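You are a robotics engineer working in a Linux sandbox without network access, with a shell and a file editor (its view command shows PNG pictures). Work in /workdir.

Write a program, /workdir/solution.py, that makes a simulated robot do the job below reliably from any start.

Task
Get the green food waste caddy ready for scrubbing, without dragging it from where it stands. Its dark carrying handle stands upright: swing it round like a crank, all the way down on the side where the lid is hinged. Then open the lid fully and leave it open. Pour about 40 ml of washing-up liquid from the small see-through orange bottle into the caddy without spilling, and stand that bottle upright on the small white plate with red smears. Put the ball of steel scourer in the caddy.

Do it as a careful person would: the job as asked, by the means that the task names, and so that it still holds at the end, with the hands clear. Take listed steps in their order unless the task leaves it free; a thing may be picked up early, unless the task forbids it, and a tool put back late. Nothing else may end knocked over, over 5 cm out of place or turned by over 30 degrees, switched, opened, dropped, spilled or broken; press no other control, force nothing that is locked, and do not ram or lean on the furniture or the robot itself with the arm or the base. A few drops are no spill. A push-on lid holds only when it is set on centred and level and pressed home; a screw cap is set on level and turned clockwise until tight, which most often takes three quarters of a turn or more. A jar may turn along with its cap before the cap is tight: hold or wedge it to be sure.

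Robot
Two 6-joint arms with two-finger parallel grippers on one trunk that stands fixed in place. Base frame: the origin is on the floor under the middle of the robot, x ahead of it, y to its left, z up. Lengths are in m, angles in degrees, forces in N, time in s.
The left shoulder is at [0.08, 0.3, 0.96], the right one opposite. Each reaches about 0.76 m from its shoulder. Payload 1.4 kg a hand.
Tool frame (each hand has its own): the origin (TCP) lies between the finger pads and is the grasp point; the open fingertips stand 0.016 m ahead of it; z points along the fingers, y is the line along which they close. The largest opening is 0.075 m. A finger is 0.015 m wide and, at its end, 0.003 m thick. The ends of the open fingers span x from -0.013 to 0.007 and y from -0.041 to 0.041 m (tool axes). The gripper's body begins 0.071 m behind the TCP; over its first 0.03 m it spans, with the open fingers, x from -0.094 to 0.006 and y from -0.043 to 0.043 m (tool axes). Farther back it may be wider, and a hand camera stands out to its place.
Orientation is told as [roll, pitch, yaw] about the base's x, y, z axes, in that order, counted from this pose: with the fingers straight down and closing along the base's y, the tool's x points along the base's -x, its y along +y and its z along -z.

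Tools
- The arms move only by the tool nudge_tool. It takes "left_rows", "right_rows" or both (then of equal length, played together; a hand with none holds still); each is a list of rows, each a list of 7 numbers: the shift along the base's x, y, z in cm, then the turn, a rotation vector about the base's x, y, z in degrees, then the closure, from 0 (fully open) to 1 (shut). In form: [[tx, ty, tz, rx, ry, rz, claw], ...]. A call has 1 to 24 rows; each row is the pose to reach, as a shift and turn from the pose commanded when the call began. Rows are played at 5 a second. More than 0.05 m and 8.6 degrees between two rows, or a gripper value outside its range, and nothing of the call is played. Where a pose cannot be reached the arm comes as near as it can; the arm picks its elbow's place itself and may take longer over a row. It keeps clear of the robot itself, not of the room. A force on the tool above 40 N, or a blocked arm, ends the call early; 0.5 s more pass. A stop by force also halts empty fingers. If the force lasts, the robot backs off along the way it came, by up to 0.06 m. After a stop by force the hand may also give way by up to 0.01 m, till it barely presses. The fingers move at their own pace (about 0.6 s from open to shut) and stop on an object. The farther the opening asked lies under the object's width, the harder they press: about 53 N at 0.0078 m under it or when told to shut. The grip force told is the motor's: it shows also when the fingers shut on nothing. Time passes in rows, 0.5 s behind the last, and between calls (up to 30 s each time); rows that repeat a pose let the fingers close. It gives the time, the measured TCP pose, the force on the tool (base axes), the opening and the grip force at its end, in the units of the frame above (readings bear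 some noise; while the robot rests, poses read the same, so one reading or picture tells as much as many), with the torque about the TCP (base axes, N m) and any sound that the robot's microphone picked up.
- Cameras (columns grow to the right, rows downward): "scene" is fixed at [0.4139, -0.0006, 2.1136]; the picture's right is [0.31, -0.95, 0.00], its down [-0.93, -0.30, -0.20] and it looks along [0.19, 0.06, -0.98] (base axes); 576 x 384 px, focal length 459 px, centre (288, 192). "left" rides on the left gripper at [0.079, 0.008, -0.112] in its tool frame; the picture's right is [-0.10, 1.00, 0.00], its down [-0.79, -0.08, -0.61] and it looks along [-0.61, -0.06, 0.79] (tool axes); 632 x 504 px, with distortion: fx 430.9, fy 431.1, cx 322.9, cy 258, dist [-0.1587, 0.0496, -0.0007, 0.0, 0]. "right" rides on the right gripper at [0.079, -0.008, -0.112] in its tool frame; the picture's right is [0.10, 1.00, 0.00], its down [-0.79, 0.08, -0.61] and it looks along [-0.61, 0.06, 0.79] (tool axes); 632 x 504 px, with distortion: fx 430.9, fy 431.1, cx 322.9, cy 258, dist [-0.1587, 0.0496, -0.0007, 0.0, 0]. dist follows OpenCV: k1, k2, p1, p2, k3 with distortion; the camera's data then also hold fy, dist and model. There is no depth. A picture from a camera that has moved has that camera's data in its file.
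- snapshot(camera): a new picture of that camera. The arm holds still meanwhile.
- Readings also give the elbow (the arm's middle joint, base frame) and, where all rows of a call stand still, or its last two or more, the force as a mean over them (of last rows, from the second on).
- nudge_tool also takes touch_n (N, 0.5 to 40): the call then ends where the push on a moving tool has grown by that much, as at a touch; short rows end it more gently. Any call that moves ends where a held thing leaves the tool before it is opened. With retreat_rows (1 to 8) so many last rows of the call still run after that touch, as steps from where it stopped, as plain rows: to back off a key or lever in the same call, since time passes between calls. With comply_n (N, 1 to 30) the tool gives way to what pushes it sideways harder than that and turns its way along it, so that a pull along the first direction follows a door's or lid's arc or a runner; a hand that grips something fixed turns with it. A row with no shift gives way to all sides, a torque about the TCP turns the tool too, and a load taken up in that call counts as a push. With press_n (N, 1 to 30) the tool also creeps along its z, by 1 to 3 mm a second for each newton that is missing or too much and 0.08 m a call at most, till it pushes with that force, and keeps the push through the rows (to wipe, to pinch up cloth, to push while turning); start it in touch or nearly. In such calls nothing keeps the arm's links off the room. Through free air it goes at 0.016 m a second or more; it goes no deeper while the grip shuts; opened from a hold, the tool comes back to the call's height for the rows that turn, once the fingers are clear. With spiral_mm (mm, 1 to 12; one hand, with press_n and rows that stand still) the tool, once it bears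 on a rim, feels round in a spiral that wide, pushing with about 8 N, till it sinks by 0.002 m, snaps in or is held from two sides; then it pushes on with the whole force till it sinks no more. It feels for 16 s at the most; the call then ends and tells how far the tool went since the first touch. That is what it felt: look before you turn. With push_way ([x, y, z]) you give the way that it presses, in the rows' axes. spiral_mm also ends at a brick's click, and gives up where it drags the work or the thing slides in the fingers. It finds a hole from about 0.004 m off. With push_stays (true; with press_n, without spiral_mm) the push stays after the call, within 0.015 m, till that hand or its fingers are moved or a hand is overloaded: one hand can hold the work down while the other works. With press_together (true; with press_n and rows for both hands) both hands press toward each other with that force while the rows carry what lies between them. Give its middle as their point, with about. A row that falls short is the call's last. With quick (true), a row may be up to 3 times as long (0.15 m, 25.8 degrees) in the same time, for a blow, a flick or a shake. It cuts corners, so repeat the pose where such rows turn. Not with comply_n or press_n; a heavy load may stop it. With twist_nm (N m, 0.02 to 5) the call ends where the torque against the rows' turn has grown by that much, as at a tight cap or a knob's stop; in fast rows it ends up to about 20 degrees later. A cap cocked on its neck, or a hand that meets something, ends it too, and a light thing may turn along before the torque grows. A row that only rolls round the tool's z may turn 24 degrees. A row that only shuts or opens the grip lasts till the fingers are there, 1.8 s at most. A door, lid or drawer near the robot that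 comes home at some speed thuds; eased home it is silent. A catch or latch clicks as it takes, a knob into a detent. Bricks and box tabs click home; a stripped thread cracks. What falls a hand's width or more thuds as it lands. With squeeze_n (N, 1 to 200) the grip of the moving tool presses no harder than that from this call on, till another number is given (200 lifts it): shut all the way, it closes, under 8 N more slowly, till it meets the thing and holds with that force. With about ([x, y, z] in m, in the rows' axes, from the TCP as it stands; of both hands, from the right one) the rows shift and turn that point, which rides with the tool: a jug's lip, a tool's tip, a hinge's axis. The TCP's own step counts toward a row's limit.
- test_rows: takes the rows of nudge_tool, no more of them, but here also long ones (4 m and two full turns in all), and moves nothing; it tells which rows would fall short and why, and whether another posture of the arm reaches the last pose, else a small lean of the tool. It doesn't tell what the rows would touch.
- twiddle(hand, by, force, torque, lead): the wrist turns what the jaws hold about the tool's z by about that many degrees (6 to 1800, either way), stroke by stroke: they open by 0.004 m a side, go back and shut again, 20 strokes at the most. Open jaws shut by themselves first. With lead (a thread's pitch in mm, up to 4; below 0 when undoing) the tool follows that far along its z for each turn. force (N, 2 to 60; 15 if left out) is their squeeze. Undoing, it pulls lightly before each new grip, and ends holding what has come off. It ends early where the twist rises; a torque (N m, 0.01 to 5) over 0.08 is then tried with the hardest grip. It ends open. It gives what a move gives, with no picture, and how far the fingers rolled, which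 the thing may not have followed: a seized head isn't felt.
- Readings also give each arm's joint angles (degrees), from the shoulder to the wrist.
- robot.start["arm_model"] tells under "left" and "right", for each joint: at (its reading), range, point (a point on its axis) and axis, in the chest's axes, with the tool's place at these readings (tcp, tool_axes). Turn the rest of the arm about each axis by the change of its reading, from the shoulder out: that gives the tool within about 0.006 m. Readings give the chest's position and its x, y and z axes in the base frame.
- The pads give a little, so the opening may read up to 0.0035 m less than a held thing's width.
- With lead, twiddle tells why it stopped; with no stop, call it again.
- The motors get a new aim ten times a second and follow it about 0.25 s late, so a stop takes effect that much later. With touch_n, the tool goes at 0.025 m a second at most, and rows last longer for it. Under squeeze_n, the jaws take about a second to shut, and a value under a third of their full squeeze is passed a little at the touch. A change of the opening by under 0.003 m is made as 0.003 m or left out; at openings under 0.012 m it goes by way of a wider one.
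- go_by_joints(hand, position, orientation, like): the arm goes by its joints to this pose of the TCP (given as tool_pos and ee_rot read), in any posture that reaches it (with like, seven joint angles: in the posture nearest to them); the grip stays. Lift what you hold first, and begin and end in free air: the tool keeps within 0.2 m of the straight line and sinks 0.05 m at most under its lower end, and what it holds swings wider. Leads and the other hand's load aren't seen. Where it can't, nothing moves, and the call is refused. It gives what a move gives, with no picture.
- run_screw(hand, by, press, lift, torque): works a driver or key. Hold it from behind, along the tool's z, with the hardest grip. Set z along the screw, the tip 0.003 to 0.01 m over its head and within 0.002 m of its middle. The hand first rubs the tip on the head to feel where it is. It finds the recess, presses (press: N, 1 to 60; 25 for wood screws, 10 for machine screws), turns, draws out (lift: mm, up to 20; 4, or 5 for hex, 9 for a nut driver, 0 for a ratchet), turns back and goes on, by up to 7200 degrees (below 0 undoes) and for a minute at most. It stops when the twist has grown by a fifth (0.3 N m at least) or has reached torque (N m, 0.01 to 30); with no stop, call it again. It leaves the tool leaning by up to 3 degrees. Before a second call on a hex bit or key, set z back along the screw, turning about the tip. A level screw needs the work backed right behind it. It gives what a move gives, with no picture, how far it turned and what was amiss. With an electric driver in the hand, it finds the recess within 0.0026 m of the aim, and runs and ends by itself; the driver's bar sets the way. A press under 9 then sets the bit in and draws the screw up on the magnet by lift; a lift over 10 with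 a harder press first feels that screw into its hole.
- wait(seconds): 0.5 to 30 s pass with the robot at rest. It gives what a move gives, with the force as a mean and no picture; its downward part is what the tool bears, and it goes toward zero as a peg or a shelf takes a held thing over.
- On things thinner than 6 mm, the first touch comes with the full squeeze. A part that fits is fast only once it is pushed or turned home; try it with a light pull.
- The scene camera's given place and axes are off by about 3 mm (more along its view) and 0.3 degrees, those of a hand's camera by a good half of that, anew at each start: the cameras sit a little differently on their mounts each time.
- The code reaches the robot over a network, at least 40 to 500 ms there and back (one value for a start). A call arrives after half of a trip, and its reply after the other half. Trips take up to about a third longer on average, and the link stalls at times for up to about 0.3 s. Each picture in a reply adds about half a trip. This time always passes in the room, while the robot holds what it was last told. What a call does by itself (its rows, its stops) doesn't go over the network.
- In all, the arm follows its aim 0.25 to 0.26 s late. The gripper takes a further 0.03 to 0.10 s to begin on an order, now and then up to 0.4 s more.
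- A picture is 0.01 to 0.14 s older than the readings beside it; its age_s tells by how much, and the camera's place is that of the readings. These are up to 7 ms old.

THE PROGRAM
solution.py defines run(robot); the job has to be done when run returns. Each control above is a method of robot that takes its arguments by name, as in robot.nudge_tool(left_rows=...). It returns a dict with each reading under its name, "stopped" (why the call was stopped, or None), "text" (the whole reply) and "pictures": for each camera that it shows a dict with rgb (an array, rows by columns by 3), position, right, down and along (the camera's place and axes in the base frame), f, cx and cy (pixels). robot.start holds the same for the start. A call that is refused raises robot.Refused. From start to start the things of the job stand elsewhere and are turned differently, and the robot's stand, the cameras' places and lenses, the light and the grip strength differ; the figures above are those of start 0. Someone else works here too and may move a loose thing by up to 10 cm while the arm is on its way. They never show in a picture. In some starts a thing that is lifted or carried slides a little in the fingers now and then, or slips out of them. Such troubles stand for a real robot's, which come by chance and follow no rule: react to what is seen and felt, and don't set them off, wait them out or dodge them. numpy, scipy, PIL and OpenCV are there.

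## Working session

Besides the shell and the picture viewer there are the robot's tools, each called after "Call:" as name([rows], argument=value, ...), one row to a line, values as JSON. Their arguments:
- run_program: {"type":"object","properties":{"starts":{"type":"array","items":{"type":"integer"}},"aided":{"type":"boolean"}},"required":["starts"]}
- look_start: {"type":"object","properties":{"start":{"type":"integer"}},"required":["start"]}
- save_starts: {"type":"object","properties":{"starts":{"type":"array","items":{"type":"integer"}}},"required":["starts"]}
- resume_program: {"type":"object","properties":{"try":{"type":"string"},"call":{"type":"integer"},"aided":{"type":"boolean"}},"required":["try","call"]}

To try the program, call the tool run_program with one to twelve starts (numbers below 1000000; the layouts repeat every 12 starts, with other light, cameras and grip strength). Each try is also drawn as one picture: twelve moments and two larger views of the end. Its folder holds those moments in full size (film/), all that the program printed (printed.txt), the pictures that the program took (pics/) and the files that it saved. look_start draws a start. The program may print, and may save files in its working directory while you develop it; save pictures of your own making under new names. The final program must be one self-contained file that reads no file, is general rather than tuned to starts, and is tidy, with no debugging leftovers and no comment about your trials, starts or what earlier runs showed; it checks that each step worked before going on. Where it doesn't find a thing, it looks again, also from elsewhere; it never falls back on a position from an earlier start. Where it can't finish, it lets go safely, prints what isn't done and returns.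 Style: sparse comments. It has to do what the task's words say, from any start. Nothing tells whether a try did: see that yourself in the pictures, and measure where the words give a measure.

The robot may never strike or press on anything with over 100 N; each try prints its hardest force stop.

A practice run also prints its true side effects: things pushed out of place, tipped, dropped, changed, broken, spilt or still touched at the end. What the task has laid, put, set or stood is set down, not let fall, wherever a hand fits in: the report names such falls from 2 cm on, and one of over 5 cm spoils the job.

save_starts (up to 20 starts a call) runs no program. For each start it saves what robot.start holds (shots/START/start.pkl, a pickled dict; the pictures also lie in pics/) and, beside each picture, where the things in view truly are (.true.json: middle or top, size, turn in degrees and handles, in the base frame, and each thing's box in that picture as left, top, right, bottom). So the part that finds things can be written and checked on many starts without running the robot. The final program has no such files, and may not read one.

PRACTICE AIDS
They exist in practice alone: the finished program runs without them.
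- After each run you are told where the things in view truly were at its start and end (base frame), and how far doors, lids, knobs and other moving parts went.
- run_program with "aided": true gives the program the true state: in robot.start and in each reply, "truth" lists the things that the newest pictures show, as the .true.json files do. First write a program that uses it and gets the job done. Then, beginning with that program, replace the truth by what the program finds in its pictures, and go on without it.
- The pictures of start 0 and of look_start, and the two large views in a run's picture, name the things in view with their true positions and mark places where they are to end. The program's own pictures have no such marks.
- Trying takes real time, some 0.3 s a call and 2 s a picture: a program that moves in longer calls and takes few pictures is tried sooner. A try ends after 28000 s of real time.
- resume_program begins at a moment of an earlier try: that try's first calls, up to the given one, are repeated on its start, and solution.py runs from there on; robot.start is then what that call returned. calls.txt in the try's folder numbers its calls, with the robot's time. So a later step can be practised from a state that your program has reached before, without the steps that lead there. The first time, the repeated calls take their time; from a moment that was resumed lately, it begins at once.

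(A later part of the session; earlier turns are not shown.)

```bash
cd /workdir && cat src/c_world.py src/e_rig.py
```

```text
# ---------------------------------------------------------------- clearance and search

TIERS = {"bottle": [(0.034, 0.103), (0.026, 0.114), (0.013, 0.139)], "plate": [(0.1, 0.02)],
         "scourer": [(0.03, 0.025)], "canister": [(0.04, 0.23)]}
FIN = np.array([[x, t, z] for z, back, thick in ((0.016, -0.005, 0.002), (0.006, -0.014, 0.004), (-0.005, -0.023, 0.006),
                                                 (-0.017, -0.033, 0.009), (-0.031, -0.045, 0.015), (-0.044, -0.068, 0.022),
                                                 (-0.057, -0.092, 0.029))
                for x, t in ((0.0065, 0.0), (0.0065, thick), (back, 0.0), (back / 2, thick))]
               + [[x, 0.031, -0.07] for x in (0.0065, -0.027, -0.06, -0.094)])
PALM = np.array([[x, y, -0.079, 0.021] for x in (-0.074, -0.044, -0.014) for y in (-0.036, 0, 0.036)]
                + [[-0.044, 0, -0.12, 0.036], [0.012, 0, -0.125, 0.012], [0.048, 0, -0.123, 0.012]])
BOTTLE_BALLS = np.array([[0, 0, z, 0.034] for z in (0.034, 0.062, 0.09)] + [[0, 0, 0.128, 0.015]]
                        + [[*(0.03 * heading(a)[:2]), -0.01, 0.004] for a in range(0, 360, 45)])


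def hand_balls(hand, gap):
    """Balls (x, y, z, radius) in the tool frame that stand for the hand."""
    fin = np.c_[FIN + [0, gap / 2, 0], np.zeros(len(FIN))]
    return np.vstack([fin, fin * [1, -1, 1, 1], PALM, [0.083, 0.008 * SIDE[hand], -0.117, 0.017]])


def arm_balls(hand, p, R, balls):
    room, elbow, wrist, joint, motor = reach(hand, p, R)
    links = [motor, joint, (joint + wrist) / 2] + [wrist + t * (elbow - wrist) for t in (0, 0.2, 0.4, 0.6, 0.8, 1)]
    points = np.concatenate([p[..., None, :] + balls[:, :3] @ flip(R), np.stack(links, -2)], -2)
    return room, points.astype(np.float32), np.r_[balls[:, 3], np.full(len(links), 0.042)].astype(np.float32)


def slab(a, b):
    return np.minimum(np.maximum(a, b), 0) + np.sqrt(np.maximum(a, 0) ** 2 + np.maximum(b, 0) ** 2)


def rounded(x, y, a, b, r):
    return slab(np.abs(x) - (a - r), np.abs(y) - (b - r)) - r


class World:
    """What stands on the counter. The caddy's y axis points to its hinge."""

    def __init__(self):
        self.origin, self.axes = None, None
        self.handle, self.lid = 0.0, 0.0
        self.things = {}
        self.back, self.clutter = 1.0, None
        self.arms = {hand: np.zeros((0, 4)) for hand in SIDE}

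    def place(self, local):
        return self.origin + np.asarray(local, float) @ self.axes.T

    def distances(self, P, handle=None, lid=None):
        """Signed distances of points from each thing; handle and lid may give an angle for each step of a path."""
        x, y, z = np.moveaxis(P, -1, 0)
        d = {"counter": z - TOP, "room": np.minimum(0.7 - np.abs(y), slab(np.float32(self.back) - x, z - 1.15))}
        for name, at in self.things.items():
            r = np.sqrt((x - float(at[0])) ** 2 + (y - float(at[1])) ** 2)
            d[name] = np.min([slab(r - radius, z - float(at[2] + height)) for radius, height in TIERS[name]], 0)
        if self.origin is None:
            return d
        x, y, z = np.moveaxis((P - self.origin.astype(np.float32)) @ self.axes.astype(np.float32), -1, 0)

        def turned(about, deg):
            a = np.radians(deg, dtype=np.float32)[..., None]
            v, w = y - float(about[1]), z - float(about[2])
            return v * np.cos(a) - w * np.sin(a), v * np.sin(a) + w * np.cos(a)

        side = rounded(x, y, 0.0762, 0.0635, 0.037)
        wall = side + 0.075 * np.maximum(0.148 - z, 0)
        d["body"] = np.minimum(slab(np.abs(wall + 0.0015) - 0.0015, z - 0.158), slab(np.abs(side - 0.0015) - 0.0045, np.abs(z - 0.153) - 0.005))
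        v, w = turned(HINGE, self.lid if lid is None else lid)
        d["lid"] = np.minimum(slab(rounded(x, v + 0.07, 0.0833, 0.0704, 0.04), np.abs(w - 0.006) - 0.006),
                              slab(rounded(x, v + 0.14, 0.034, 0.008, 0.002), np.abs(w - 0.004) - 0.004))
        v, w = turned(PIVOT, self.handle if handle is None else handle)
        d["handle"] = slab(np.maximum(np.abs(rounded(x, w, 0.0916, 0.1013, 0.013)) - 0.0023, -w - 0.008), np.abs(v) - 0.0068)
        return d

    def lack(self, hand, p, R, balls, near=(), want=0.028, **angles):
        """How far each pose falls short of the room it should have: 0 is ample, 1 the least that will do.

        `near` gives, for the things that are worked on, the room that the fingertips need from them.
        """
        room, P, radius = arm_balls(hand, p, R, balls)
        lack = (10 - room) / 8
        lack = np.where(lack > 1, 1 + np.log(np.maximum(lack, 1)), lack)
        rows = room.min(-1) > min(0, np.quantile(room.min(-1), 0.8)) - 1e-6
        P, behind = P[rows], np.r_[np.maximum(-0.004 - balls[:, 2], 0), np.ones(len(radius) - len(balls))]
        d = self.distances(P, **angles)
        for i, ball in enumerate(self.arms[OTHER[hand]].astype(np.float32)):
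            d[i] = np.sqrt(((P - ball[:3]) ** 2).sum(-1)) - ball[3]
        worst = lack[rows]
        for name in d:
            need = np.minimum(near[name] + 0.2 * behind, 0.02) if name in near else np.full(len(radius), want)
            scale = (1 / (0.6 * np.maximum(need, 0) + 0.003)).astype(np.float32)
            worst = np.maximum(worst, (((need + radius).astype(np.float32) - d[name]) * scale).max(-1))
        lack[~rows] += 3
        lack[rows] = worst
        return np.maximum(lack, 0)


def search(cost, lo, hi, start=None, size=300, rounds=8):
    """Random search that narrows in on the least cost within the bounds."""
    rng = np.random.default_rng(search.calls)
    search.calls += 1
    lo, hi = np.array(lo, float), np.array(hi, float)
    x = rng.uniform(lo, hi, (4 * size, len(lo)))
    if start is not None:
        x[0] = start
    best, scores = x[:0], np.zeros(0)
    for k in range(rounds + 1):
        best, scores = np.vstack([best, x]), np.r_[scores, cost(x)]
        keep = np.argsort(scores)[:max(4, 24 - 3 * k)]
        best, scores = best[keep], scores[keep]
        step = rng.normal(size=(size, len(lo))) * (hi - lo) * 0.12 * 0.75 ** k * (rng.random((size, len(lo))) < 0.6)
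        x = np.clip(best[rng.integers(len(best), size=size)] + step, lo, hi)
    return best[0], scores[0]


search.calls = 0


class Plan:
    """The best of a family of paths; `way` maps parameters to poses, a further lack and a dislike."""

    def __init__(self, world, hand, way, lo, hi, balls, start=None, **room):
        def judge(x):
            p, R, more, dislike = way(x)
            lack = np.maximum(world.lack(hand, p, R, balls, **room), more)
            return lack.max(1), 0.3 * lack.mean(1) + dislike

        def cost(x):
            lack, dislike = judge(x)
            return lack + 2 * np.maximum(lack - 0.7, 0) + dislike

        self.hand = hand
        self.x, self.cost = search(cost, lo, hi, start)
        self.lack = judge(self.x[None])[0][0]
        self.p, self.R = (a[0] for a in way(self.x[None])[:2])

    def poses(self):
        return list(zip(self.p, self.R))


def cheapest(plans):
    return min(plans, key=lambda plan: plan.cost)


def usable(plan, purpose):
    if plan.lack > 1.2:
        raise Failed("there is no room to " + purpose)
    return plan


# ---------------------------------------------------------------- motion

ARM_DOUBT = np.diag(np.square([0.5, 0.6, 0.8, 2.6, 1.5, 2.3, 0.005, 0.005, 0.002]))
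POSE_DOUBT = np.diag(np.square([0.004, 0.004, 0.004, 0.9, 0.9, 0.9]))
GIVE = np.array([26, 26, 26, 215, 215, 1300])
BOTTLE_WEIGHT = 3.4


class Rig:
    """Moves the hands to true poses.

    A hand lies off its reading by the `bias` of its joints, learnt from pictures, and by a `local` rest that holds for
    the place where it is; `slack` is how it trails its command.
    """

    def __init__(self, robot):
        self.robot, self.now = robot, robot.start
        self.world = World()
        self.cmd = {hand: self.read(hand) for hand in SIDE}
        self.claw = {hand: 0.0 for hand in SIDE}
        self.bias = {hand: np.zeros(9) for hand in SIDE}
        self.doubt = {hand: ARM_DOUBT for hand in SIDE}
        self.local = {hand: np.zeros(6) for hand in SIDE}
        self.slack = {hand: np.zeros(6) for hand in SIDE}
        self.push = {hand: np.zeros(3) for hand in SIDE}
        self.mount, self.holds = {}, {}
        self.parked, self.sighted = set(), set()

    def read(self, hand):
        R = Rot.from_euler("xyz", self.now[hand + "_ee_rot"], degrees=True).as_matrix() @ np.diag([-1.0, 1, -1])
        return np.array(self.now[hand + "_tool_pos"], float), R

    def error(self, hand, p, R):
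        return levers(hand, p, R) @ self.bias[hand] + self.local[hand]

    def true_pose(self, hand, p, R):
        error = self.error(hand, p, R)
        return p + error[:3], spin(error[3:]) @ R

    def pose(self, hand):
        return self.true_pose(hand, *self.read(hand))

    def gap(self, hand):
        return float(self.now[hand + "_finger_gap"])

    def grasps(self, hand):
        return self.claw[hand] == 1 and self.gap(hand) > 0.012

    def balls(self, hand):
        if hand in self.holds:
            return self.holds[hand].balls(hand)
        return (scourer_balls if self.grasps(hand) else hand_balls)(hand, self.gap(hand))

    def wait(self, seconds):
        self.now = self.robot.wait(seconds=float(np.clip(seconds, 0.5, 30)))

    def picture(self, camera):
        pic = self.robot.snapshot(camera=camera)["pictures"][camera]
        if camera == "scene":
            return View(pic)
        if camera not in self.mount:
            self.mount[camera] = mount_of(hand_view(pic, camera, self.gap(camera), 0, lambda *pose: pose), self.gap(camera))
        return hand_view(pic, camera, self.gap(camera), self.mount[camera], lambda *pose: self.true_pose(camera, *pose))

    def pose_doubt(self, hand):
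        L = levers(hand, *self.read(hand))
        return L @ self.doubt[hand] @ L.T + POSE_DOUBT

    def correct(self, hand, view, fit):
        """Takes a fit of something whose place is known as a measure of where the hand truly is."""
        (p, R), (p0, R0) = view.tool, view.read
        turn = spin(-fit.x[3:6])
        error = np.r_[p - turn @ fit.x[:3] - p0, rotvec(turn @ R @ R0.T)]
        L = levers(hand, p0, R0)
        if hand not in self.sighted:
            gain = self.doubt[hand] @ L.T @ np.linalg.inv(L @ self.doubt[hand] @ L.T + POSE_DOUBT + fit.doubt[:6, :6])
            self.bias[hand] = self.bias[hand] + gain @ (error - L @ self.bias[hand])
            self.doubt[hand] = 0.95 * (self.doubt[hand] - gain @ L @ self.doubt[hand]) + 0.05 * ARM_DOUBT
            self.sighted.add(hand)
        self.local[hand] = error - L @ self.bias[hand]

    def sag(self, hand, p, R):
        """How the joints give under the bottle's weight, or the push that the hand is to exert."""
        L = levers(hand, p, R)[:, :6]
        return -L @ (GIVE * ((self.push[hand] + BOTTLE_WEIGHT * UP * (hand in self.holds)) @ L[:3]))

    def command_for(self, hand, p, R):
        """The command for a true pose; if that is out of reach, the hand leans about its fingertips."""
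        error = self.error(hand, p, R)
        off = self.slack[hand] - self.sag(hand, p, R) - self.error(hand, p - error[:3], spin(-error[3:]) @ R)
        p, R = p + off[:3], spin(off[3:]) @ R
        if reach(hand, p, R)[0] > 0.7:
            return p, R
        tries = np.random.default_rng(0).normal(size=(3000, 6)) * np.linspace(0.1, 6, 3000)[:, None]
        Rs = spin(tries[:, 3:]) @ R
        ps = p + 0.016 * (R[:, 2] - Rs[..., 2]) + tries[:, :3] * 0.0006
        size = np.linalg.norm(tries * [2, 2, 2, 1, 1, 1], axis=1)
        k = np.argmin(size + 30 * np.maximum(0.7 - reach(hand, ps, Rs)[0], 0))
        return ps[k], Rs[k]

    def play(self, rows, **options):
        """Plays commanded poses; False if the robot stopped early."""
        for first in range(0, len(next(iter(rows.values()))), 24):
            args = {}
            for hand, poses in rows.items():
                p0, R0 = self.cmd[hand]
                part = poses[first:first + 24]
                args[hand + "_rows"] = [[*map(float, 100 * (p - p0)), *map(float, rotvec(R @ R0.T)), self.claw[hand]] for p, R in part]
                self.cmd[hand] = part[-1]
            self.now = self.robot.nudge_tool(**args, **options)
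            if self.now["stopped"] or "out of reach" in self.now["text"]:
                for hand in rows:
                    self.cmd[hand], self.slack[hand] = self.read(hand), np.zeros(6)
                return False
        return True

    def follow(self, paths, step=0.02, turn=6.0, **options):
        """Takes the hands through true poses, in rows of at most `step` m and `turn` degrees."""
        goals = {hand: [self.cmd[hand]] + [self.command_for(hand, p, R) for p, R in poses] for hand, poses in paths.items()}
        legs = {hand: np.array([np.r_[b[0] - a[0], rotvec(b[1] @ a[1].T)] for a, b in zip(g, g[1:])]) for hand, g in goals.items()}
        effort = np.max([np.maximum(np.linalg.norm(d[:, :3], axis=1) / step, np.linalg.norm(d[:, 3:], axis=1) / turn) for d in legs.values()], 0)
        done = np.r_[0, np.cumsum(effort + 1e-6)]
        at = np.interp(np.linspace(0, done[-1], int(done[-1]) + 2)[1:], done, np.arange(len(done)))
        leg = np.minimum(at.astype(int), len(effort) - 1)
        self.parked -= set(paths)
        return self.play({hand: [(goals[hand][k][0] + f * legs[hand][k, :3], spin(f * legs[hand][k, 3:]) @ goals[hand][k][1])
                                 for k, f in zip(leg, at - leg)] for hand in paths}, **options)

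    def move(self, paths, **options):
        if not self.follow(paths, **options):
            raise Failed("a move was stopped: %s" % (self.now["stopped"] or "out of reach"))

    def settle(self, goals, point=(0, 0, 0.016), within=0.001, tries=3):
        """Takes up the slack till a point of each hand is where it should be; hands that press together share their miss along the push."""
        for _ in range(tries):
            poses, late = {hand: self.pose(hand) for hand in goals}, {}
            misses = {hand: p - poses[hand][0] + (R - poses[hand][1]) @ point for hand, (p, R) in goals.items()}
            for hand, (p, R) in goals.items():
                way, turn = unit(self.push[hand]), rotvec(R @ poses[hand][1].T)
                miss = misses[hand] + (np.mean(list(misses.values()), 0) - misses[hand]) @ way * way
                turn = turn * 0.7 * (np.linalg.norm(turn) > 2 and not way.any())
                if np.linalg.norm(miss) > within or turn.any():
                    self.slack[hand] += np.r_[np.clip(miss, -0.012, 0.012), np.clip(turn, -3, 3)]
                    self.slack[hand] = np.clip(self.slack[hand], -np.repeat([0.03, 6], 3), np.repeat([0.03, 6], 3))
                    late[hand] = [(p, R)]
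            if not late:
                return
            self.move(late, step=0.01)

    def goto(self, hand, pose, step=0.015, **options):
        self.move({hand: [pose]}, step=step)
        self.settle({hand: pose}, **options)

    def grip(self, hand, gap, force=None):
        self.claw[hand] = float(1 - gap / OPEN)
        self.play({hand: [self.cmd[hand]] * 3}, **({"squeeze_n": force} if force else {}))

    def mind_arms(self):
        for hand in SIDE:
            p, R = self.pose(hand)
            _, elbow, wrist, joint, _ = reach(hand, p, R)
            self.world.arms[hand] = np.array([[*(p - 0.015 * R[:, 2]), 0.045], [*(p + R @ [-0.044, 0, -0.08]), 0.085], [*(p + R @ LENS), 0.025],
                                              [*joint, 0.08], [*wrist, 0.06], [*(wrist + elbow) / 2, 0.07]])

    def travel(self, hand, goal):
        self.mind_arms()
        balls, hold = self.balls(hand), self.holds.get(hand)
        p, R = self.pose(hand)
        if self.world.lack(hand, p[None, None], R[None, None], balls, want=0.02)[0, 0] > 1:
            self.move({hand: escape_plan(self.world, hand, p, R, balls).poses()}, step=0.012)
        start = self.pose(hand)
        path = route(self.world, hand, start, goal, balls, hold)
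        carried = self.slack[hand] - self.local[hand]
        self.local[hand], self.slack[hand] = np.zeros(6), np.zeros(6)
        self.sighted.discard(hand)
        fade = np.linspace(1, 0, len(path))[:, None] ** 2 * carried
        self.move({hand: [(p + off[:3], spin(off[3:]) @ R) for (p, R), off in zip(path, fade)]}, step=0.022 if hold else 0.035, turn=5.0 if hold else 7.0)

    def rest_pose(self, hand):
        if hand in self.holds:
            return self.holds[hand].tool(np.array([0.38, 0.42 * SIDE[hand], 1.05]), spin(15 * SIDE[hand] * UP))
        return np.array([0.24, 0.3 * SIDE[hand], 1.13]), aim([-25 * SIDE[hand], 47, 0])

    def park(self, *hands):
        for hand in hands:
            if hand not in self.parked:
                self.travel(hand, self.rest_pose(hand))
                self.parked.add(hand)
        self.mind_arms()

    def rise(self):
        """Up from beside the counter's edge to the rest poses."""
        paths = {}
        for hand in SIDE:
            x, y, z = self.read(hand)[0]
            paths[hand] = [(np.array([min(x, 0.29), y, max(z, 1.0)]), aim([0, 85, 0])), self.rest_pose(hand)]
        self.move(paths, step=0.03, turn=7.0)
        self.parked = set(SIDE)
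        self.mind_arms()
```

```bash
cd /workdir && cat src/d_ways.py
```

```text
# ---------------------------------------------------------------- families of paths

AIM_LO, AIM_HI = [-85, -10, -115], [85, 80, 115]
FORK = 0.05
HOOK_STEPS = [(0.2, -4, 0), (0.17, -3, 0), (0.143, -2.8, 0), (0.1428, 8, 0), (0.138, 9, 1), (0.134, 10, 0), (0.134, 21, 0), (0.134, 32, 0),
              (0.127, 37, 1), (0.123, 43, 0), (0.123, 56, 0), (0.123, 69, 0), (0.123, 84, 0), (0.123, 99, 0), (0.135, 85, 0), (0.17, 72, 0)]
PINCH_STEPS = [(0.05, 0), (0.015, 0), (0, 0), (0, 7), (0, 18), (0, 36), (0, 56), (0, 78), (0, 100), (0.035, 100)]
PINCH_TIP = np.array([-0.005, 0, 0.016])


def blend(x, t):
    """Tool axes along a path, from two or more sets of angles that lie evenly over t = 0 to 1."""
    keys = x.reshape(len(x), -1, 3)
    n = keys.shape[1]
    weights = np.maximum(0, 1 - np.abs(np.clip(t, 0, 1)[:, None] * (n - 1) - np.arange(n)))
    return aim(weights @ keys), np.abs(np.diff(keys, axis=1)).sum((1, 2)) / 1000


def fork_plan(world, hand, end):
    """Half-open fingers go astride the handle and take it round."""
    turns = np.interp(np.arange(11), [2, 8], [world.handle, end])
    back = np.r_[0.075, 0.04, np.zeros(7), 0.03, 0.065]
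    T = world.axes @ swing(turns)
    stations = [-1, -0.75, -0.62, 0.62, 0.75, 1]

    def way(x):
        def spot(s):
            return vec(np.interp(s, stations, [-0.0916, -0.0916, -0.08, 0.08, 0.0916, 0.0916]), 0,
                       np.interp(s, stations, [0.06, 0.09, 0.1013, 0.1013, 0.09, 0.06]))[:, None]

        R, wander = blend(x[:, 1:], (np.arange(11) - 2) / 6)
        along = apply(T, spot(x[:, 0] + 0.05) - spot(x[:, 0] - 0.05))
        p = world.place(PIVOT) + apply(T, spot(x[:, 0])) - R[..., 2] * (back - 0.005)[:, None]
        skew = 90 - np.abs(90 - angle(R[..., 1], T[..., 1]))
        slant = np.abs(90 - angle(R[..., 2], along))
        return p, R, np.maximum((skew - 15) / 22, (slant - 30) / 22), wander

    plan = Plan(world, hand, way, [-1] + 2 * AIM_LO, [1] + 2 * AIM_HI, hand_balls(hand, FORK),
                near={"handle": 0.006, "body": 0.01, "lid": 0.01}, handle=turns)
    plan.turns = turns
    return plan


def hook_plan(world, hand):
    """The lower fingertip of the open hand goes under the lid's tab, lifts, works farther in and swings the lid over.

    It works in with a sawing stroke along the tab, since the friction of a straight push is enough to tip the caddy.
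    """
    radius, lift, saw = np.array(HOOK_STEPS).T
    lid = np.maximum.accumulate(np.maximum(lift, 0))
    spots = HINGE + apply(swing(lift), vec(0, -radius, 0))
    inward = world.axes[:, 1]

    def way(x):
        R, wander = blend(x[:, 1:], (lid - 8) / 91)
        lower = -np.sign(R[:, 0, 2, 1])
        tip = vec(np.where(R[:, 0, :, 0] @ inward > 0, 0.0065, -0.005), lower * OPEN / 2, 0.016)
        p = world.place(spots + vec(x[:, :1] - np.copysign(0.022, x[:, :1]) * saw, 0, 0)) - apply(R, tip[:, None])
        p[:, [0, -1]] -= 0.02 * R[..., 2][:, [0, -1]]
        face = (-lower[:, None] * R[:, 0, :, 1]) @ world.axes
        slope, cant = np.degrees(np.arctan2(face[:, 1], face[:, 2])), np.degrees(np.arcsin(np.abs(face[:, 0])))
        return p, R, np.maximum((np.abs(slope - 20) - 2) / 7, (cant - 6) / 14)[:, None], wander + 3 * np.abs(x[:, 0])

    plan = cheapest(Plan(world, hand, way, [-0.024, -85, -10, lo] + 2 * [-85, -10, min(lo, -30)], [0.024, 85, 40, hi] + 2 * [85, 80, max(hi, 30)],
                         hand_balls(hand, OPEN), near={"lid": -0.003, "body": 0.0, "handle": 0.012}, lid=lid)
                    for lo, hi in ((-115, -55), (55, 115)))
    plan.tip = (world.place(spots[2] + [plan.x[0], 0, 0]) - plan.p[2]) @ plan.R[2]
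    plan.lid = lid
    return plan


def pinch_plan(world, hand, nearest, farthest):
    """The upper corner of the shut fingertips bears on a short side of the lid, within a range from the hinge, and turns with it."""
    away, lid = np.array(PINCH_STEPS).T
    side = SIDE[hand] * np.sign(world.axes[1, 0])
    inward = -side * world.axes[:, 0]

    def way(x):
        R = spin(vec(0, 0, x[:, 2:3] * lid)) @ world.axes @ swing(x[:, 1:2] * lid) @ world.axes.T @ aim(x[:, None, 3:])
        toward = inward @ R
        spots = world.place(HINGE + apply(swing(lid), vec(side * (0.0833 + away), -x[:, :1], 0.0055)))
        p = spots - apply(R, PINCH_TIP) - 0.002 * np.abs(toward[..., 1:2]) * inward
        p[:, [0, -1]] -= 0.015 * R[..., 2][:, [0, -1]]
        lean, askew = -np.degrees(np.arcsin(toward[..., 0])), angle(R[..., 2], inward)
        upright = np.maximum((np.abs(lean - 9) - 2) / (8 + 0.1 * lid), (angle(R[:, :1, :, 0], -UP) - 20) / 25)
        return p, R, np.maximum((askew - 35) / (48 - 0.27 * lid), upright), 0.5 * (1 - x[:, 1] + np.abs(x[:, 2])) + askew[:, 0] / 200 + 10 * np.abs(x[:, 0] - 0.08)

    plan = Plan(world, hand, way, [nearest, 0, -0.4, -85, -10, -45], [farthest, 1, 0.4, 85, 45, 45], hand_balls(hand, 0),
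                near={"lid": -0.002, "body": -0.001, "handle": 0.008}, lid=lid)
    plan.inward, plan.lid = inward, lid
    return plan


def pinch_plans(world):
    """The hands press right opposite each other, where the worse placed one does best."""
    radius = max((pinch_plan(world, hand, 0.055, 0.095) for hand in SIDE), key=lambda plan: plan.cost).x[0]
    return [cheapest(pinch_plan(world, hand, radius, radius) for _ in range(2)) for hand in SIDE]


def push_plan(world, hand):
    """Shut fingertips push a lid over that stands part open."""
    radius, lift = np.array([(0.19, world.lid - 25), (0.125, world.lid - 18), (0.125, world.lid), (0.125, world.lid / 2 + 50),
                             (0.125, 100), (0.135, 85), (0.18, 72)]).T
    spots = world.place(HINGE + apply(swing(lift), vec(0, -radius, 0)))

    def way(x):
        R, wander = blend(x[:, 1:], np.linspace(-0.5, 1.5, len(lift)))
        return spots + x[:, :1, None] * world.axes[:, 0] - 0.016 * R[..., 2], R, 0, wander + 3 * np.abs(x[:, 0])

    return Plan(world, hand, way, [-0.05] + 2 * AIM_LO, [0.05] + 2 * AIM_HI, hand_balls(hand, 0),
                near={"lid": -0.004}, lid=np.maximum.accumulate(np.maximum(lift, world.lid)))


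class Hold:
    """Where the bottle's foot and axes are in the tool frame."""

    def __init__(self, foot, axes, gauged=False):
        self.foot, self.axes, self.gauged = foot, axes, gauged
        self.lip = foot + LIP * axes[:, 2]
        self.height = -foot @ axes[:, 2]
        self.by_neck = self.height > 0.11

    def tool(self, foot, axes):
        R = axes @ flip(self.axes)
        return foot - apply(R, self.foot), R

    def balls(self, hand):
        return np.vstack([hand_balls(hand, 0.067), np.c_[self.foot + BOTTLE_BALLS[:, :3] @ self.axes.T, BOTTLE_BALLS[:, 3]]])


USUAL_HOLD = Hold(-0.066 * UP @ aim([0, 20, 0]), aim([0, 20, 0]).T)


def grip_plan(world, hand, by_neck=False):
    """The open hand comes at the bottle from the side, takes it by its body or its neck and lifts it."""
    at = world.things["bottle"]

    def way(x):
        yaw, dip, height, depth, rise = x.T[..., None]
        back, up = np.array([0.1, 0.06, 0.025, 0, 0]), np.array([1, 0.3, 0.05, 0, 0]) * rise + [0, 0, 0, 0, 0.055]
        p = at + vec(0, 0, height + up) - heading(yaw) * (back + depth)[..., None]
        R = aim(vec(yaw + 0 * back, dip, 0))
        return p, R, 0, (np.abs(dip - 20) / 100 + np.abs(height - 0.066) * 10 + np.abs(depth) * 20 + np.abs(yaw) / 400 + rise)[:, 0]

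    lo, hi = ([-85, -10, 0.126, -0.004, 0], [85, 25, 0.13, 0.006, 0.06]) if by_neck else ([-85, 10, 0.056, -0.004, 0], [85, 24, 0.084, 0.006, 0.06])
    plan = Plan(world, hand, way, lo, hi, hand_balls(hand, OPEN), near={"bottle": -0.002, "plate": -0.012, "counter": -0.012}, want=0.024)
    R = plan.R[3]
    plan.hold = Hold((at - plan.p[3]) @ R, R.T @ spin(plan.x[0] * UP))
    return plan


def pour_poses(world, hold, x, tilts, last):
    """The bottle tilts with its lip over the opening; the lip comes lower as the tilt nears `last`."""
    yaw, twist, dx, dy, height, slope = x.T[..., None]
    axes = spin(vec(0, 0, yaw - twist)) @ spin(vec(0, tilts, 0)) @ spin(vec(0, 0, twist))
    lip = world.place(vec(dx, dy, 0.158 + height + slope * np.maximum(last - tilts, 0))) - 0.008 * heading(yaw - twist)
    return hold.tool(lip - 0.139 * axes[..., 2], axes)


def pour_plan(world, hand, hold, first, last):
    def way(x):
        p, R = pour_poses(world, hold, x, np.linspace(first, last + 5, 6), last)
        stream = hold.foot + 0.149 * hold.axes[:, 2] - np.multiply.outer([0.02, 0.04, 0.065], R[:, -1, 2])
        wets = (0.0206 - (stream @ [-0.477, 0, 0.879]).min(0)) / 0.0195
        misses = (rounded(x[:, 2], x[:, 3], 0.073, 0.06, 0.034) + 0.048 + 0.1 * (x[:, 4] - 0.09)) / 0.024
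        return p, R, np.maximum(wets, misses)[:, None], 4 * x[:, 4] + 8 * np.hypot(x[:, 2], x[:, 3]) + np.abs(np.abs(x[:, 1]) - 90) / 200

    return cheapest(Plan(world, hand, way, [-110, lo, -0.045, -0.035, 0.03, 0], [110, hi, 0.045, 0.035, 0.16, 0.003], hold.balls(hand), want=0.024)
                    for lo, hi in ((-160, -20), (20, 160)))


def stand_plan(world, hand, hold, at):
    """The upright bottle comes down on a spot, and the open hand backs off it."""
    def way(x):
        yaw, rise = x.T[..., None]
        back, up = np.array([0, 0, 0.025, 0.055, 0.1]), np.array([0, 0, 0.05, 0.3, 1]) * rise + [0.06, 0, 0, 0, 0]
        p, R = hold.tool(at + vec(0, 0, up) - heading(yaw) * back[:, None], spin(vec(0, 0, yaw + 0 * back)))
        return p, R, 0, np.abs(x[:, 0]) / 400 + x[:, 1]

    return Plan(world, hand, way, [-85, 0], [85, 0.08], hand_balls(hand, OPEN), near={"plate": -0.012, "counter": -0.012}, want=0.024)


def free_spot(world, hand, hold, users, near):
    """A place on the counter, among the things on it, where a hand can stand the bottle and one of the users can take it again."""
    widths = {"scourer": 0.0, "plate": 0.065}
    known = np.array([world.origin, near] + [world.things[name] + [0, s * widths[name], 0] for name in widths if name in world.things for s in (-1, 1)])
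    spots = vec(*np.meshgrid(*(np.linspace(lo, hi, 18) for lo, hi in zip(known.min(0)[:2], known.max(0)[:2]))), TOP).reshape(-1, 3)
    spots = np.vstack([spots, [*near[:2], TOP]])
    room = world.distances(spots[:, None] + np.outer([0.01, 0.06, 0.11, 0.16], UP))
    spots = spots[np.min([d for name, d in room.items() if name != "counter"], (0, 2)) > 0.056]
    yaw, back = np.arange(-80.0, 81, 8)[:, None], np.array([0, 0.05, 0.1])

    def lack(hand, hold):
        p, R = hold.tool(spots[:, None, None] - heading(yaw) * back[:, None] + np.outer(back ** 2, 3 * UP), spin(vec(0, 0, yaw + 0 * back)))
        R = np.broadcast_to(R, p.shape + (3,))
        lacks = world.lack(hand, p.reshape(-1, 3, 3), R.reshape(-1, 3, 3, 3), hand_balls(hand, OPEN), {"plate": -0.012, "counter": -0.012})
        return lacks.max(1).reshape(len(spots), -1).min(1)

    worst = np.maximum(lack(hand, hold), np.min([lack(user, USUAL_HOLD) for user in users], 0)) if users and len(spots) else np.ones(1)
    if worst.min() >= 1:
        raise Failed("there is no free spot for the bottle")
    return spots[np.argmin(worst + np.linalg.norm(spots - near, axis=1))]


def pick_plan(world, hand, at):
    """The open hand comes down on the scourer along its fingers."""
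    def way(x):
        R = aim(vec(x[:, :1] + np.zeros(4), x[:, 1:2], 0))
        p = at + 0.008 * UP - (R[..., 2] + x[:, 2, None, None] * -UP) * np.array([0.075, 0.035, 0, 0])[:, None] + vec(0, 0, [0, 0, 0, 0.03])
        return p, R, 0, np.abs(x[:, 1] - 60) / 100 + np.abs(x[:, 2]) / 5

    return Plan(world, hand, way, [-85, 35, -0.5], [85, 80, 0.5], hand_balls(hand, OPEN), near={"counter": -0.004, "scourer": -0.004}, want=0.024)


def scourer_balls(hand, gap):
    return np.vstack([hand_balls(hand, gap), [0.002, 0, 0.008, 0.031]])


def drop_plan(world, hand):
    """The scourer is taken as deep into the caddy as the hand can go."""
    def way(x):
        R = aim(x[:, None, :3] + np.zeros((3, 1)))
        p = world.place(x[:, None, 3:6]) + np.array([1, 0.5, 0])[:, None] * (0.045 * UP - x[:, 6, None, None] * R[..., 2])
        return p - 0.008 * R[..., 2], R, 0, 10 * (x[:, 5] - 0.12) + 10 * np.hypot(x[:, 3], x[:, 4]) + np.abs(x[:, 2]) / 300

    return Plan(world, hand, way, [-85, 0, -100, -0.025, -0.015, 0.12, 0], [85, 80, 100, 0.025, 0.015, 0.23, 0.06],
                scourer_balls(hand, OPEN), near={"body": 0.016}, want=0.024)


def view_plan(world, hand, target, distance):
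    """A pose whose camera has the target in free sight, under the fingertips."""
    def way(x):
        R = aim(vec(x[:, :1], x[:, 1:2], 0))
        ray = aim(vec(x[:, :1], x[:, 1:2] - 37.7 + 16, 0))[..., 2]
        return target - x[:, 2, None, None] * ray - apply(R, LENS), R, 0, (np.abs(x[:, 0] + 40 * SIDE[hand]) + np.abs(x[:, 1] - 58)) / 100 + 3 * x[:, 2]

    return Plan(world, hand, way, [-85, 30, distance], [85, 75, distance + 0.15], hand_balls(hand, OPEN), want=0.05)


def escape_plan(world, hand, p, R, balls, liked=0.0):
    """A short straight move out of a tight place."""
    def way(x):
        return p + x[:, None] * np.linspace(0.25, 1, 4)[:, None], np.broadcast_to(R, (len(x), 4, 3, 3)), 0, 6 * np.linalg.norm(x - liked, axis=1)

    return Plan(world, hand, way, [-0.07, -0.07, -0.02], [0.07, 0.07, 0.07], balls)


def route(world, hand, start, goal, balls, hold=None):
    """Poses from start to goal, round whatever is in the way; a held bottle tilts no more than at either end."""
    ends = np.array([np.r_[p, angles_of(R)] for p, R in (start, goal)])
    t = np.linspace(0, 1, 25)
    bumps = np.maximum(0, 1 - np.abs(3 * t[:, None] - [1, 2]))

    def poses(x):
        s = ends[0] + t[:, None] * (ends[1] - ends[0]) + bumps @ x.reshape(-1, 2, 6)
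        return s[..., :3], aim(s[..., 3:])

    def judge(x):
        p, R = poses(x)
        lack = world.lack(hand, p, R, balls, want=0.036)
        for k, at_end in zip((0, -1), tight):
            lack = lack - at_end * np.maximum(0, 1 - np.linalg.norm(p - p[:, k, None], axis=-1) / 0.08) / 2
        if hold:
            tilt = angle(R @ hold.axes[:, 2], UP)
            lack = np.maximum(lack, (tilt - max(25, tilt[0, 0], tilt[0, -1])) / 6)
        steps = np.linalg.norm(np.diff(p, axis=1), axis=-1)
        detour = np.abs(x.reshape(-1, 2, 6)[..., 3:]).sum((1, 2))
        lack = np.maximum(lack, 0)
        return lack[:, 1:-1].max(1), 0.3 * lack.mean(1) + steps.sum(1) + detour / 1000

    def cost(x):
        lack, length = judge(x)
        return lack + 2 * np.maximum(lack - 0.7, 0) + length

    x = np.zeros(12)
    tight = world.lack(hand, *poses(x[None]), balls, want=0.036)[0, [0, -1]]
    for scale in (0.4, 1, 1):
        if judge(x[None])[0][0] < (0.3 if scale < 1 else 0.7):
            break
        span = scale * np.array(2 * [0.2, 0.2, 0.2, 50, 35, 50])
        x = search(cost, -span, span, x, size=120)[0]
    if judge(x[None])[0][0] > 1:
        raise Failed("no free way for the %s hand" % hand)
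    return list(zip(*(a[0, 1:] for a in poses(x[None]))))
```

```bash
cd /workdir && cat src/f_eye.py
```

```text
# ---------------------------------------------------------------- keeping track of things

FINDERS = {"plate": find_plate, "bottle": find_bottle, "scourer": find_scourer, "canister": find_canister}
STATES = [(0, 0), (22, 0), (-22, 0), (-HANDLE_DOWN, 0), (HANDLE_DOWN, 0), (HANDLE_DOWN, 72), (HANDLE_DOWN, 90), (HANDLE_DOWN, LID_OPEN)]
PLATE_WELL = 0.007 * UP


class Watcher(Rig):
    def __init__(self, robot):
        super().__init__(robot)
        self.unseen, self.windows, self.was_green = set(FINDERS), {}, None

    def sight(self, hand, view, shape, pose, own, spread, firm=True):
        """Lays a shape onto a picture of the hand's camera, None if it isn't there; a thing that stands firm corrects the hand's pose."""
        if hand in self.holds:
            hold, (p, R) = self.holds[hand], view.tool
            view.covers.append(p + (hold.foot + np.vstack([ROUND * 0.036, ROUND * 0.036 + 0.12 * UP]) @ hold.axes.T) @ R.T)
        fresh = hand not in self.sighted
        doubt = block_diag(self.pose_doubt(hand) if fresh else POSE_DOUBT, np.diag(np.square(spread) + 1e-14))
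        shifts = [doubt[:, :3] @ way / np.sqrt(way @ doubt[:3, :3] @ way) for way in view.R.T[:2]]
        trials = [(COARSE, 0.0), ((48, 36) + COARSE, 0.0), (FINE, 0.0)] + [(COARSE, k * shift) for k in (1.3, -1.3) for shift in shifts]
        fit = None
        for sigmas, guess in trials if fresh else [(FINE, 0.0), (COARSE, 0.0)]:
            fit = best(filter(None, [fit, Fit(view, shape, pose, doubt, sigmas, own, view.tool[0], guess=guess)]))
            if fit.support > 0.62:
                break
        if fit.support > 0.42 and fit.hits.sum() > 20 and fit.surprise < 7:
            if firm:
                self.correct(hand, view, fit)
            return fit

    def sight_caddy(self, hand, handle=1.0, lid=0.0, needed=True, firm=True):
        """`handle` and `lid` are how far each may be off its supposed angle."""
        world = self.world
        fit = self.sight(hand, self.picture(hand), caddy_shape, (world.origin, world.axes), (world.handle, world.lid), (handle, lid), firm)
        if needed and not fit:
            raise Failed("the caddy is not where it was")
        return fit

    def check_lid(self, hand, lid):
        """The lid must have come along with the hand to that angle, and the caddy must not."""
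        self.world.lid = lid
        fit = self.sight_caddy(hand, lid=6, needed=False, firm=False)
        if not fit or fit.own[1] < 2 or np.linalg.norm(fit.x[:2]) > 0.012:
            self.world.lid = fit.own[1] if fit else 0.0
            raise Failed("the lid did not come along")

    def sight_bottle(self, hand, needed=True):
        view, at = self.picture(hand), self.world.things["bottle"]
        fit = self.sight(hand, view, bottle_seen(view, at), (at, np.eye(3)), [0.075], [0.02])
        if needed and not fit:
            raise Failed("the bottle is not where it was")
        return fit

    def check_caddy(self):
        """An arm only hides green: if there is any where the last survey saw none, the caddy has moved."""
        scene = self.picture("scene")
        fresh = np.argwhere(green_mask(scene, 0.16) > self.was_green)[:, ::-1]
        far = 0.24 * scene.f / np.linalg.norm(self.world.origin - scene.at)
        if (np.linalg.norm(fresh - scene.pixels(self.world.origin + 0.15 * UP), axis=1) < far).sum() > 40:
            raise Failed("the caddy is not where it was")

    def lookouts(self, target):
        """Pictures of a place from the free hands, first from where they rest, then from nearer."""
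        hands = [hand for hand in SIDE if not self.grasps(hand)]
        for hand in hands:
            self.park(hand)
            yield self.picture(hand)
        for hand in hands:
            plan = view_plan(self.world, hand, target, 0.3)
            if plan.lack < 1:
                self.travel(hand, plan.poses()[0])
                view = self.picture(hand)
                self.park(hand)
                yield view

    def locate_caddy(self, scene):
        world = self.world

        def state(p, R):
            return best(Fit(scene, caddy_shape, (p, R), [0.005, 0.005, 0, 0, 0, 2, 6, 6], DISTANT, own, p) for own in STATES)

        fit = None if world.origin is None else state(world.origin, world.axes)
        if not fit or fit.support < 0.6:
            ways = find_caddy(scene, world.handle, world.lid)
            for view in () if ways else self.lookouts(np.array([0.58, 0.03, TOP + 0.1])):
                ways = find_caddy(view, world.handle, world.lid)
                if ways:
                    break
            if not ways:
                raise Failed("the caddy is not to be seen")
            margin = ways[0].evidence - ways[1].evidence
            if world.origin is None:
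                world.origin, world.axes = ways[0].p, ways[0].R
            for view in self.lookouts(ways[0].p + 0.15 * UP) if margin < 7 else ():
                a, b = (Fit(view, lambda: caddy_shape(world.handle, world.lid), (way.p, way.R), [0.012] * 3 + [3] * 3, (36,) + COARSE, pivot=view.tool[0]) for way in ways)
                margin += (a.evidence - b.evidence) / 2 * (max(a.support, b.support) > 0.5)
                if abs(margin) > 7:
                    break
            way = ways[int(margin < 0)]
            fit = best(filter(None, [fit, state(way.p, way.R)]))
        if fit.support < 0.42:
            raise Failed("the caddy is not to be seen standing")
        if np.linalg.norm(fit.p - world.origin) > 0.002 or np.linalg.norm(rotvec(fit.R @ world.axes.T)) > 1:
            world.origin, world.axes = fit.p, fit.R
        world.handle, world.lid = np.clip(fit.own, [-HANDLE_DOWN, 0], [HANDLE_DOWN, LID_OPEN]) * (np.abs(fit.own) > 12)

    def spy(self, name, view, *where):
        """Looks for a loose thing outside the caddy and notes its place."""
        world = self.world
        view.solids = [] if world.origin is None else [world.place(np.vstack(BODY))]
        at = FINDERS[name](view, *where)
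        view.solids = []
        if at is not None:
            on_plate = name == "bottle" and np.linalg.norm(at - world.things.get("plate", 0)) < 0.08
            world.things[name] = at + on_plate * PLATE_WELL
        return at is not None

    def glance(self):
        """Notes where the scene camera shows the loose things, and which it doesn't show."""
        scene = self.picture("scene")
        self.unseen = {name for name in FINDERS if name == "bottle" and self.holds or not self.spy(name, scene, *self.windows.get(name, ()))}
        return scene

    def survey(self):
        self.park(*SIDE)
        world, scene = self.world, self.glance()
        self.was_green = cv2.dilate(green_mask(scene, 0.07), np.ones((5, 5), np.uint8))
        if world.clutter is None:
            world.clutter = world.things.get("bottle")
        self.locate_caddy(scene)
        world.back = max(world.origin[0] + 0.15, -1 if world.clutter is None else world.clutter[0] + 0.1)

    def seek(self, name):
        """Whether a thing is to be seen: if the last survey missed it, the hands look for it."""
        world = self.world
        if name not in self.unseen:
            return True
        target = world.things.get(name, world.origin + [0, 0.22 if name == "scourer" else -0.25, 0])
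        return any(self.spy(name, view) for view in self.lookouts(target))

    def locate(self, name):
        if not self.seek(name):
            raise Failed("the %s is not to be seen" % name)
        return self.world.things[name]

    def gauge(self, hand):
        """Notes how the bottle sits in the hand; gives how much is in it, and the turn that makes its seeming axes the true ones."""
        for _ in range(3):
            view = self.picture(hand)
            fit, (p, R) = held_bottle(view, self.holds[hand]), view.tool
            if fit.support > 0.45:
                self.holds[hand], up = Hold((fit.p - p) @ R, R.T @ fit.R, gauged=True), upward(*fit.own[1:])
                return volume(fit.own[0], up), spin(np.degrees(np.cross(fit.R @ up, UP)))
            self.wait(3)
        raise Failed("the level in the bottle is not to be seen")
```

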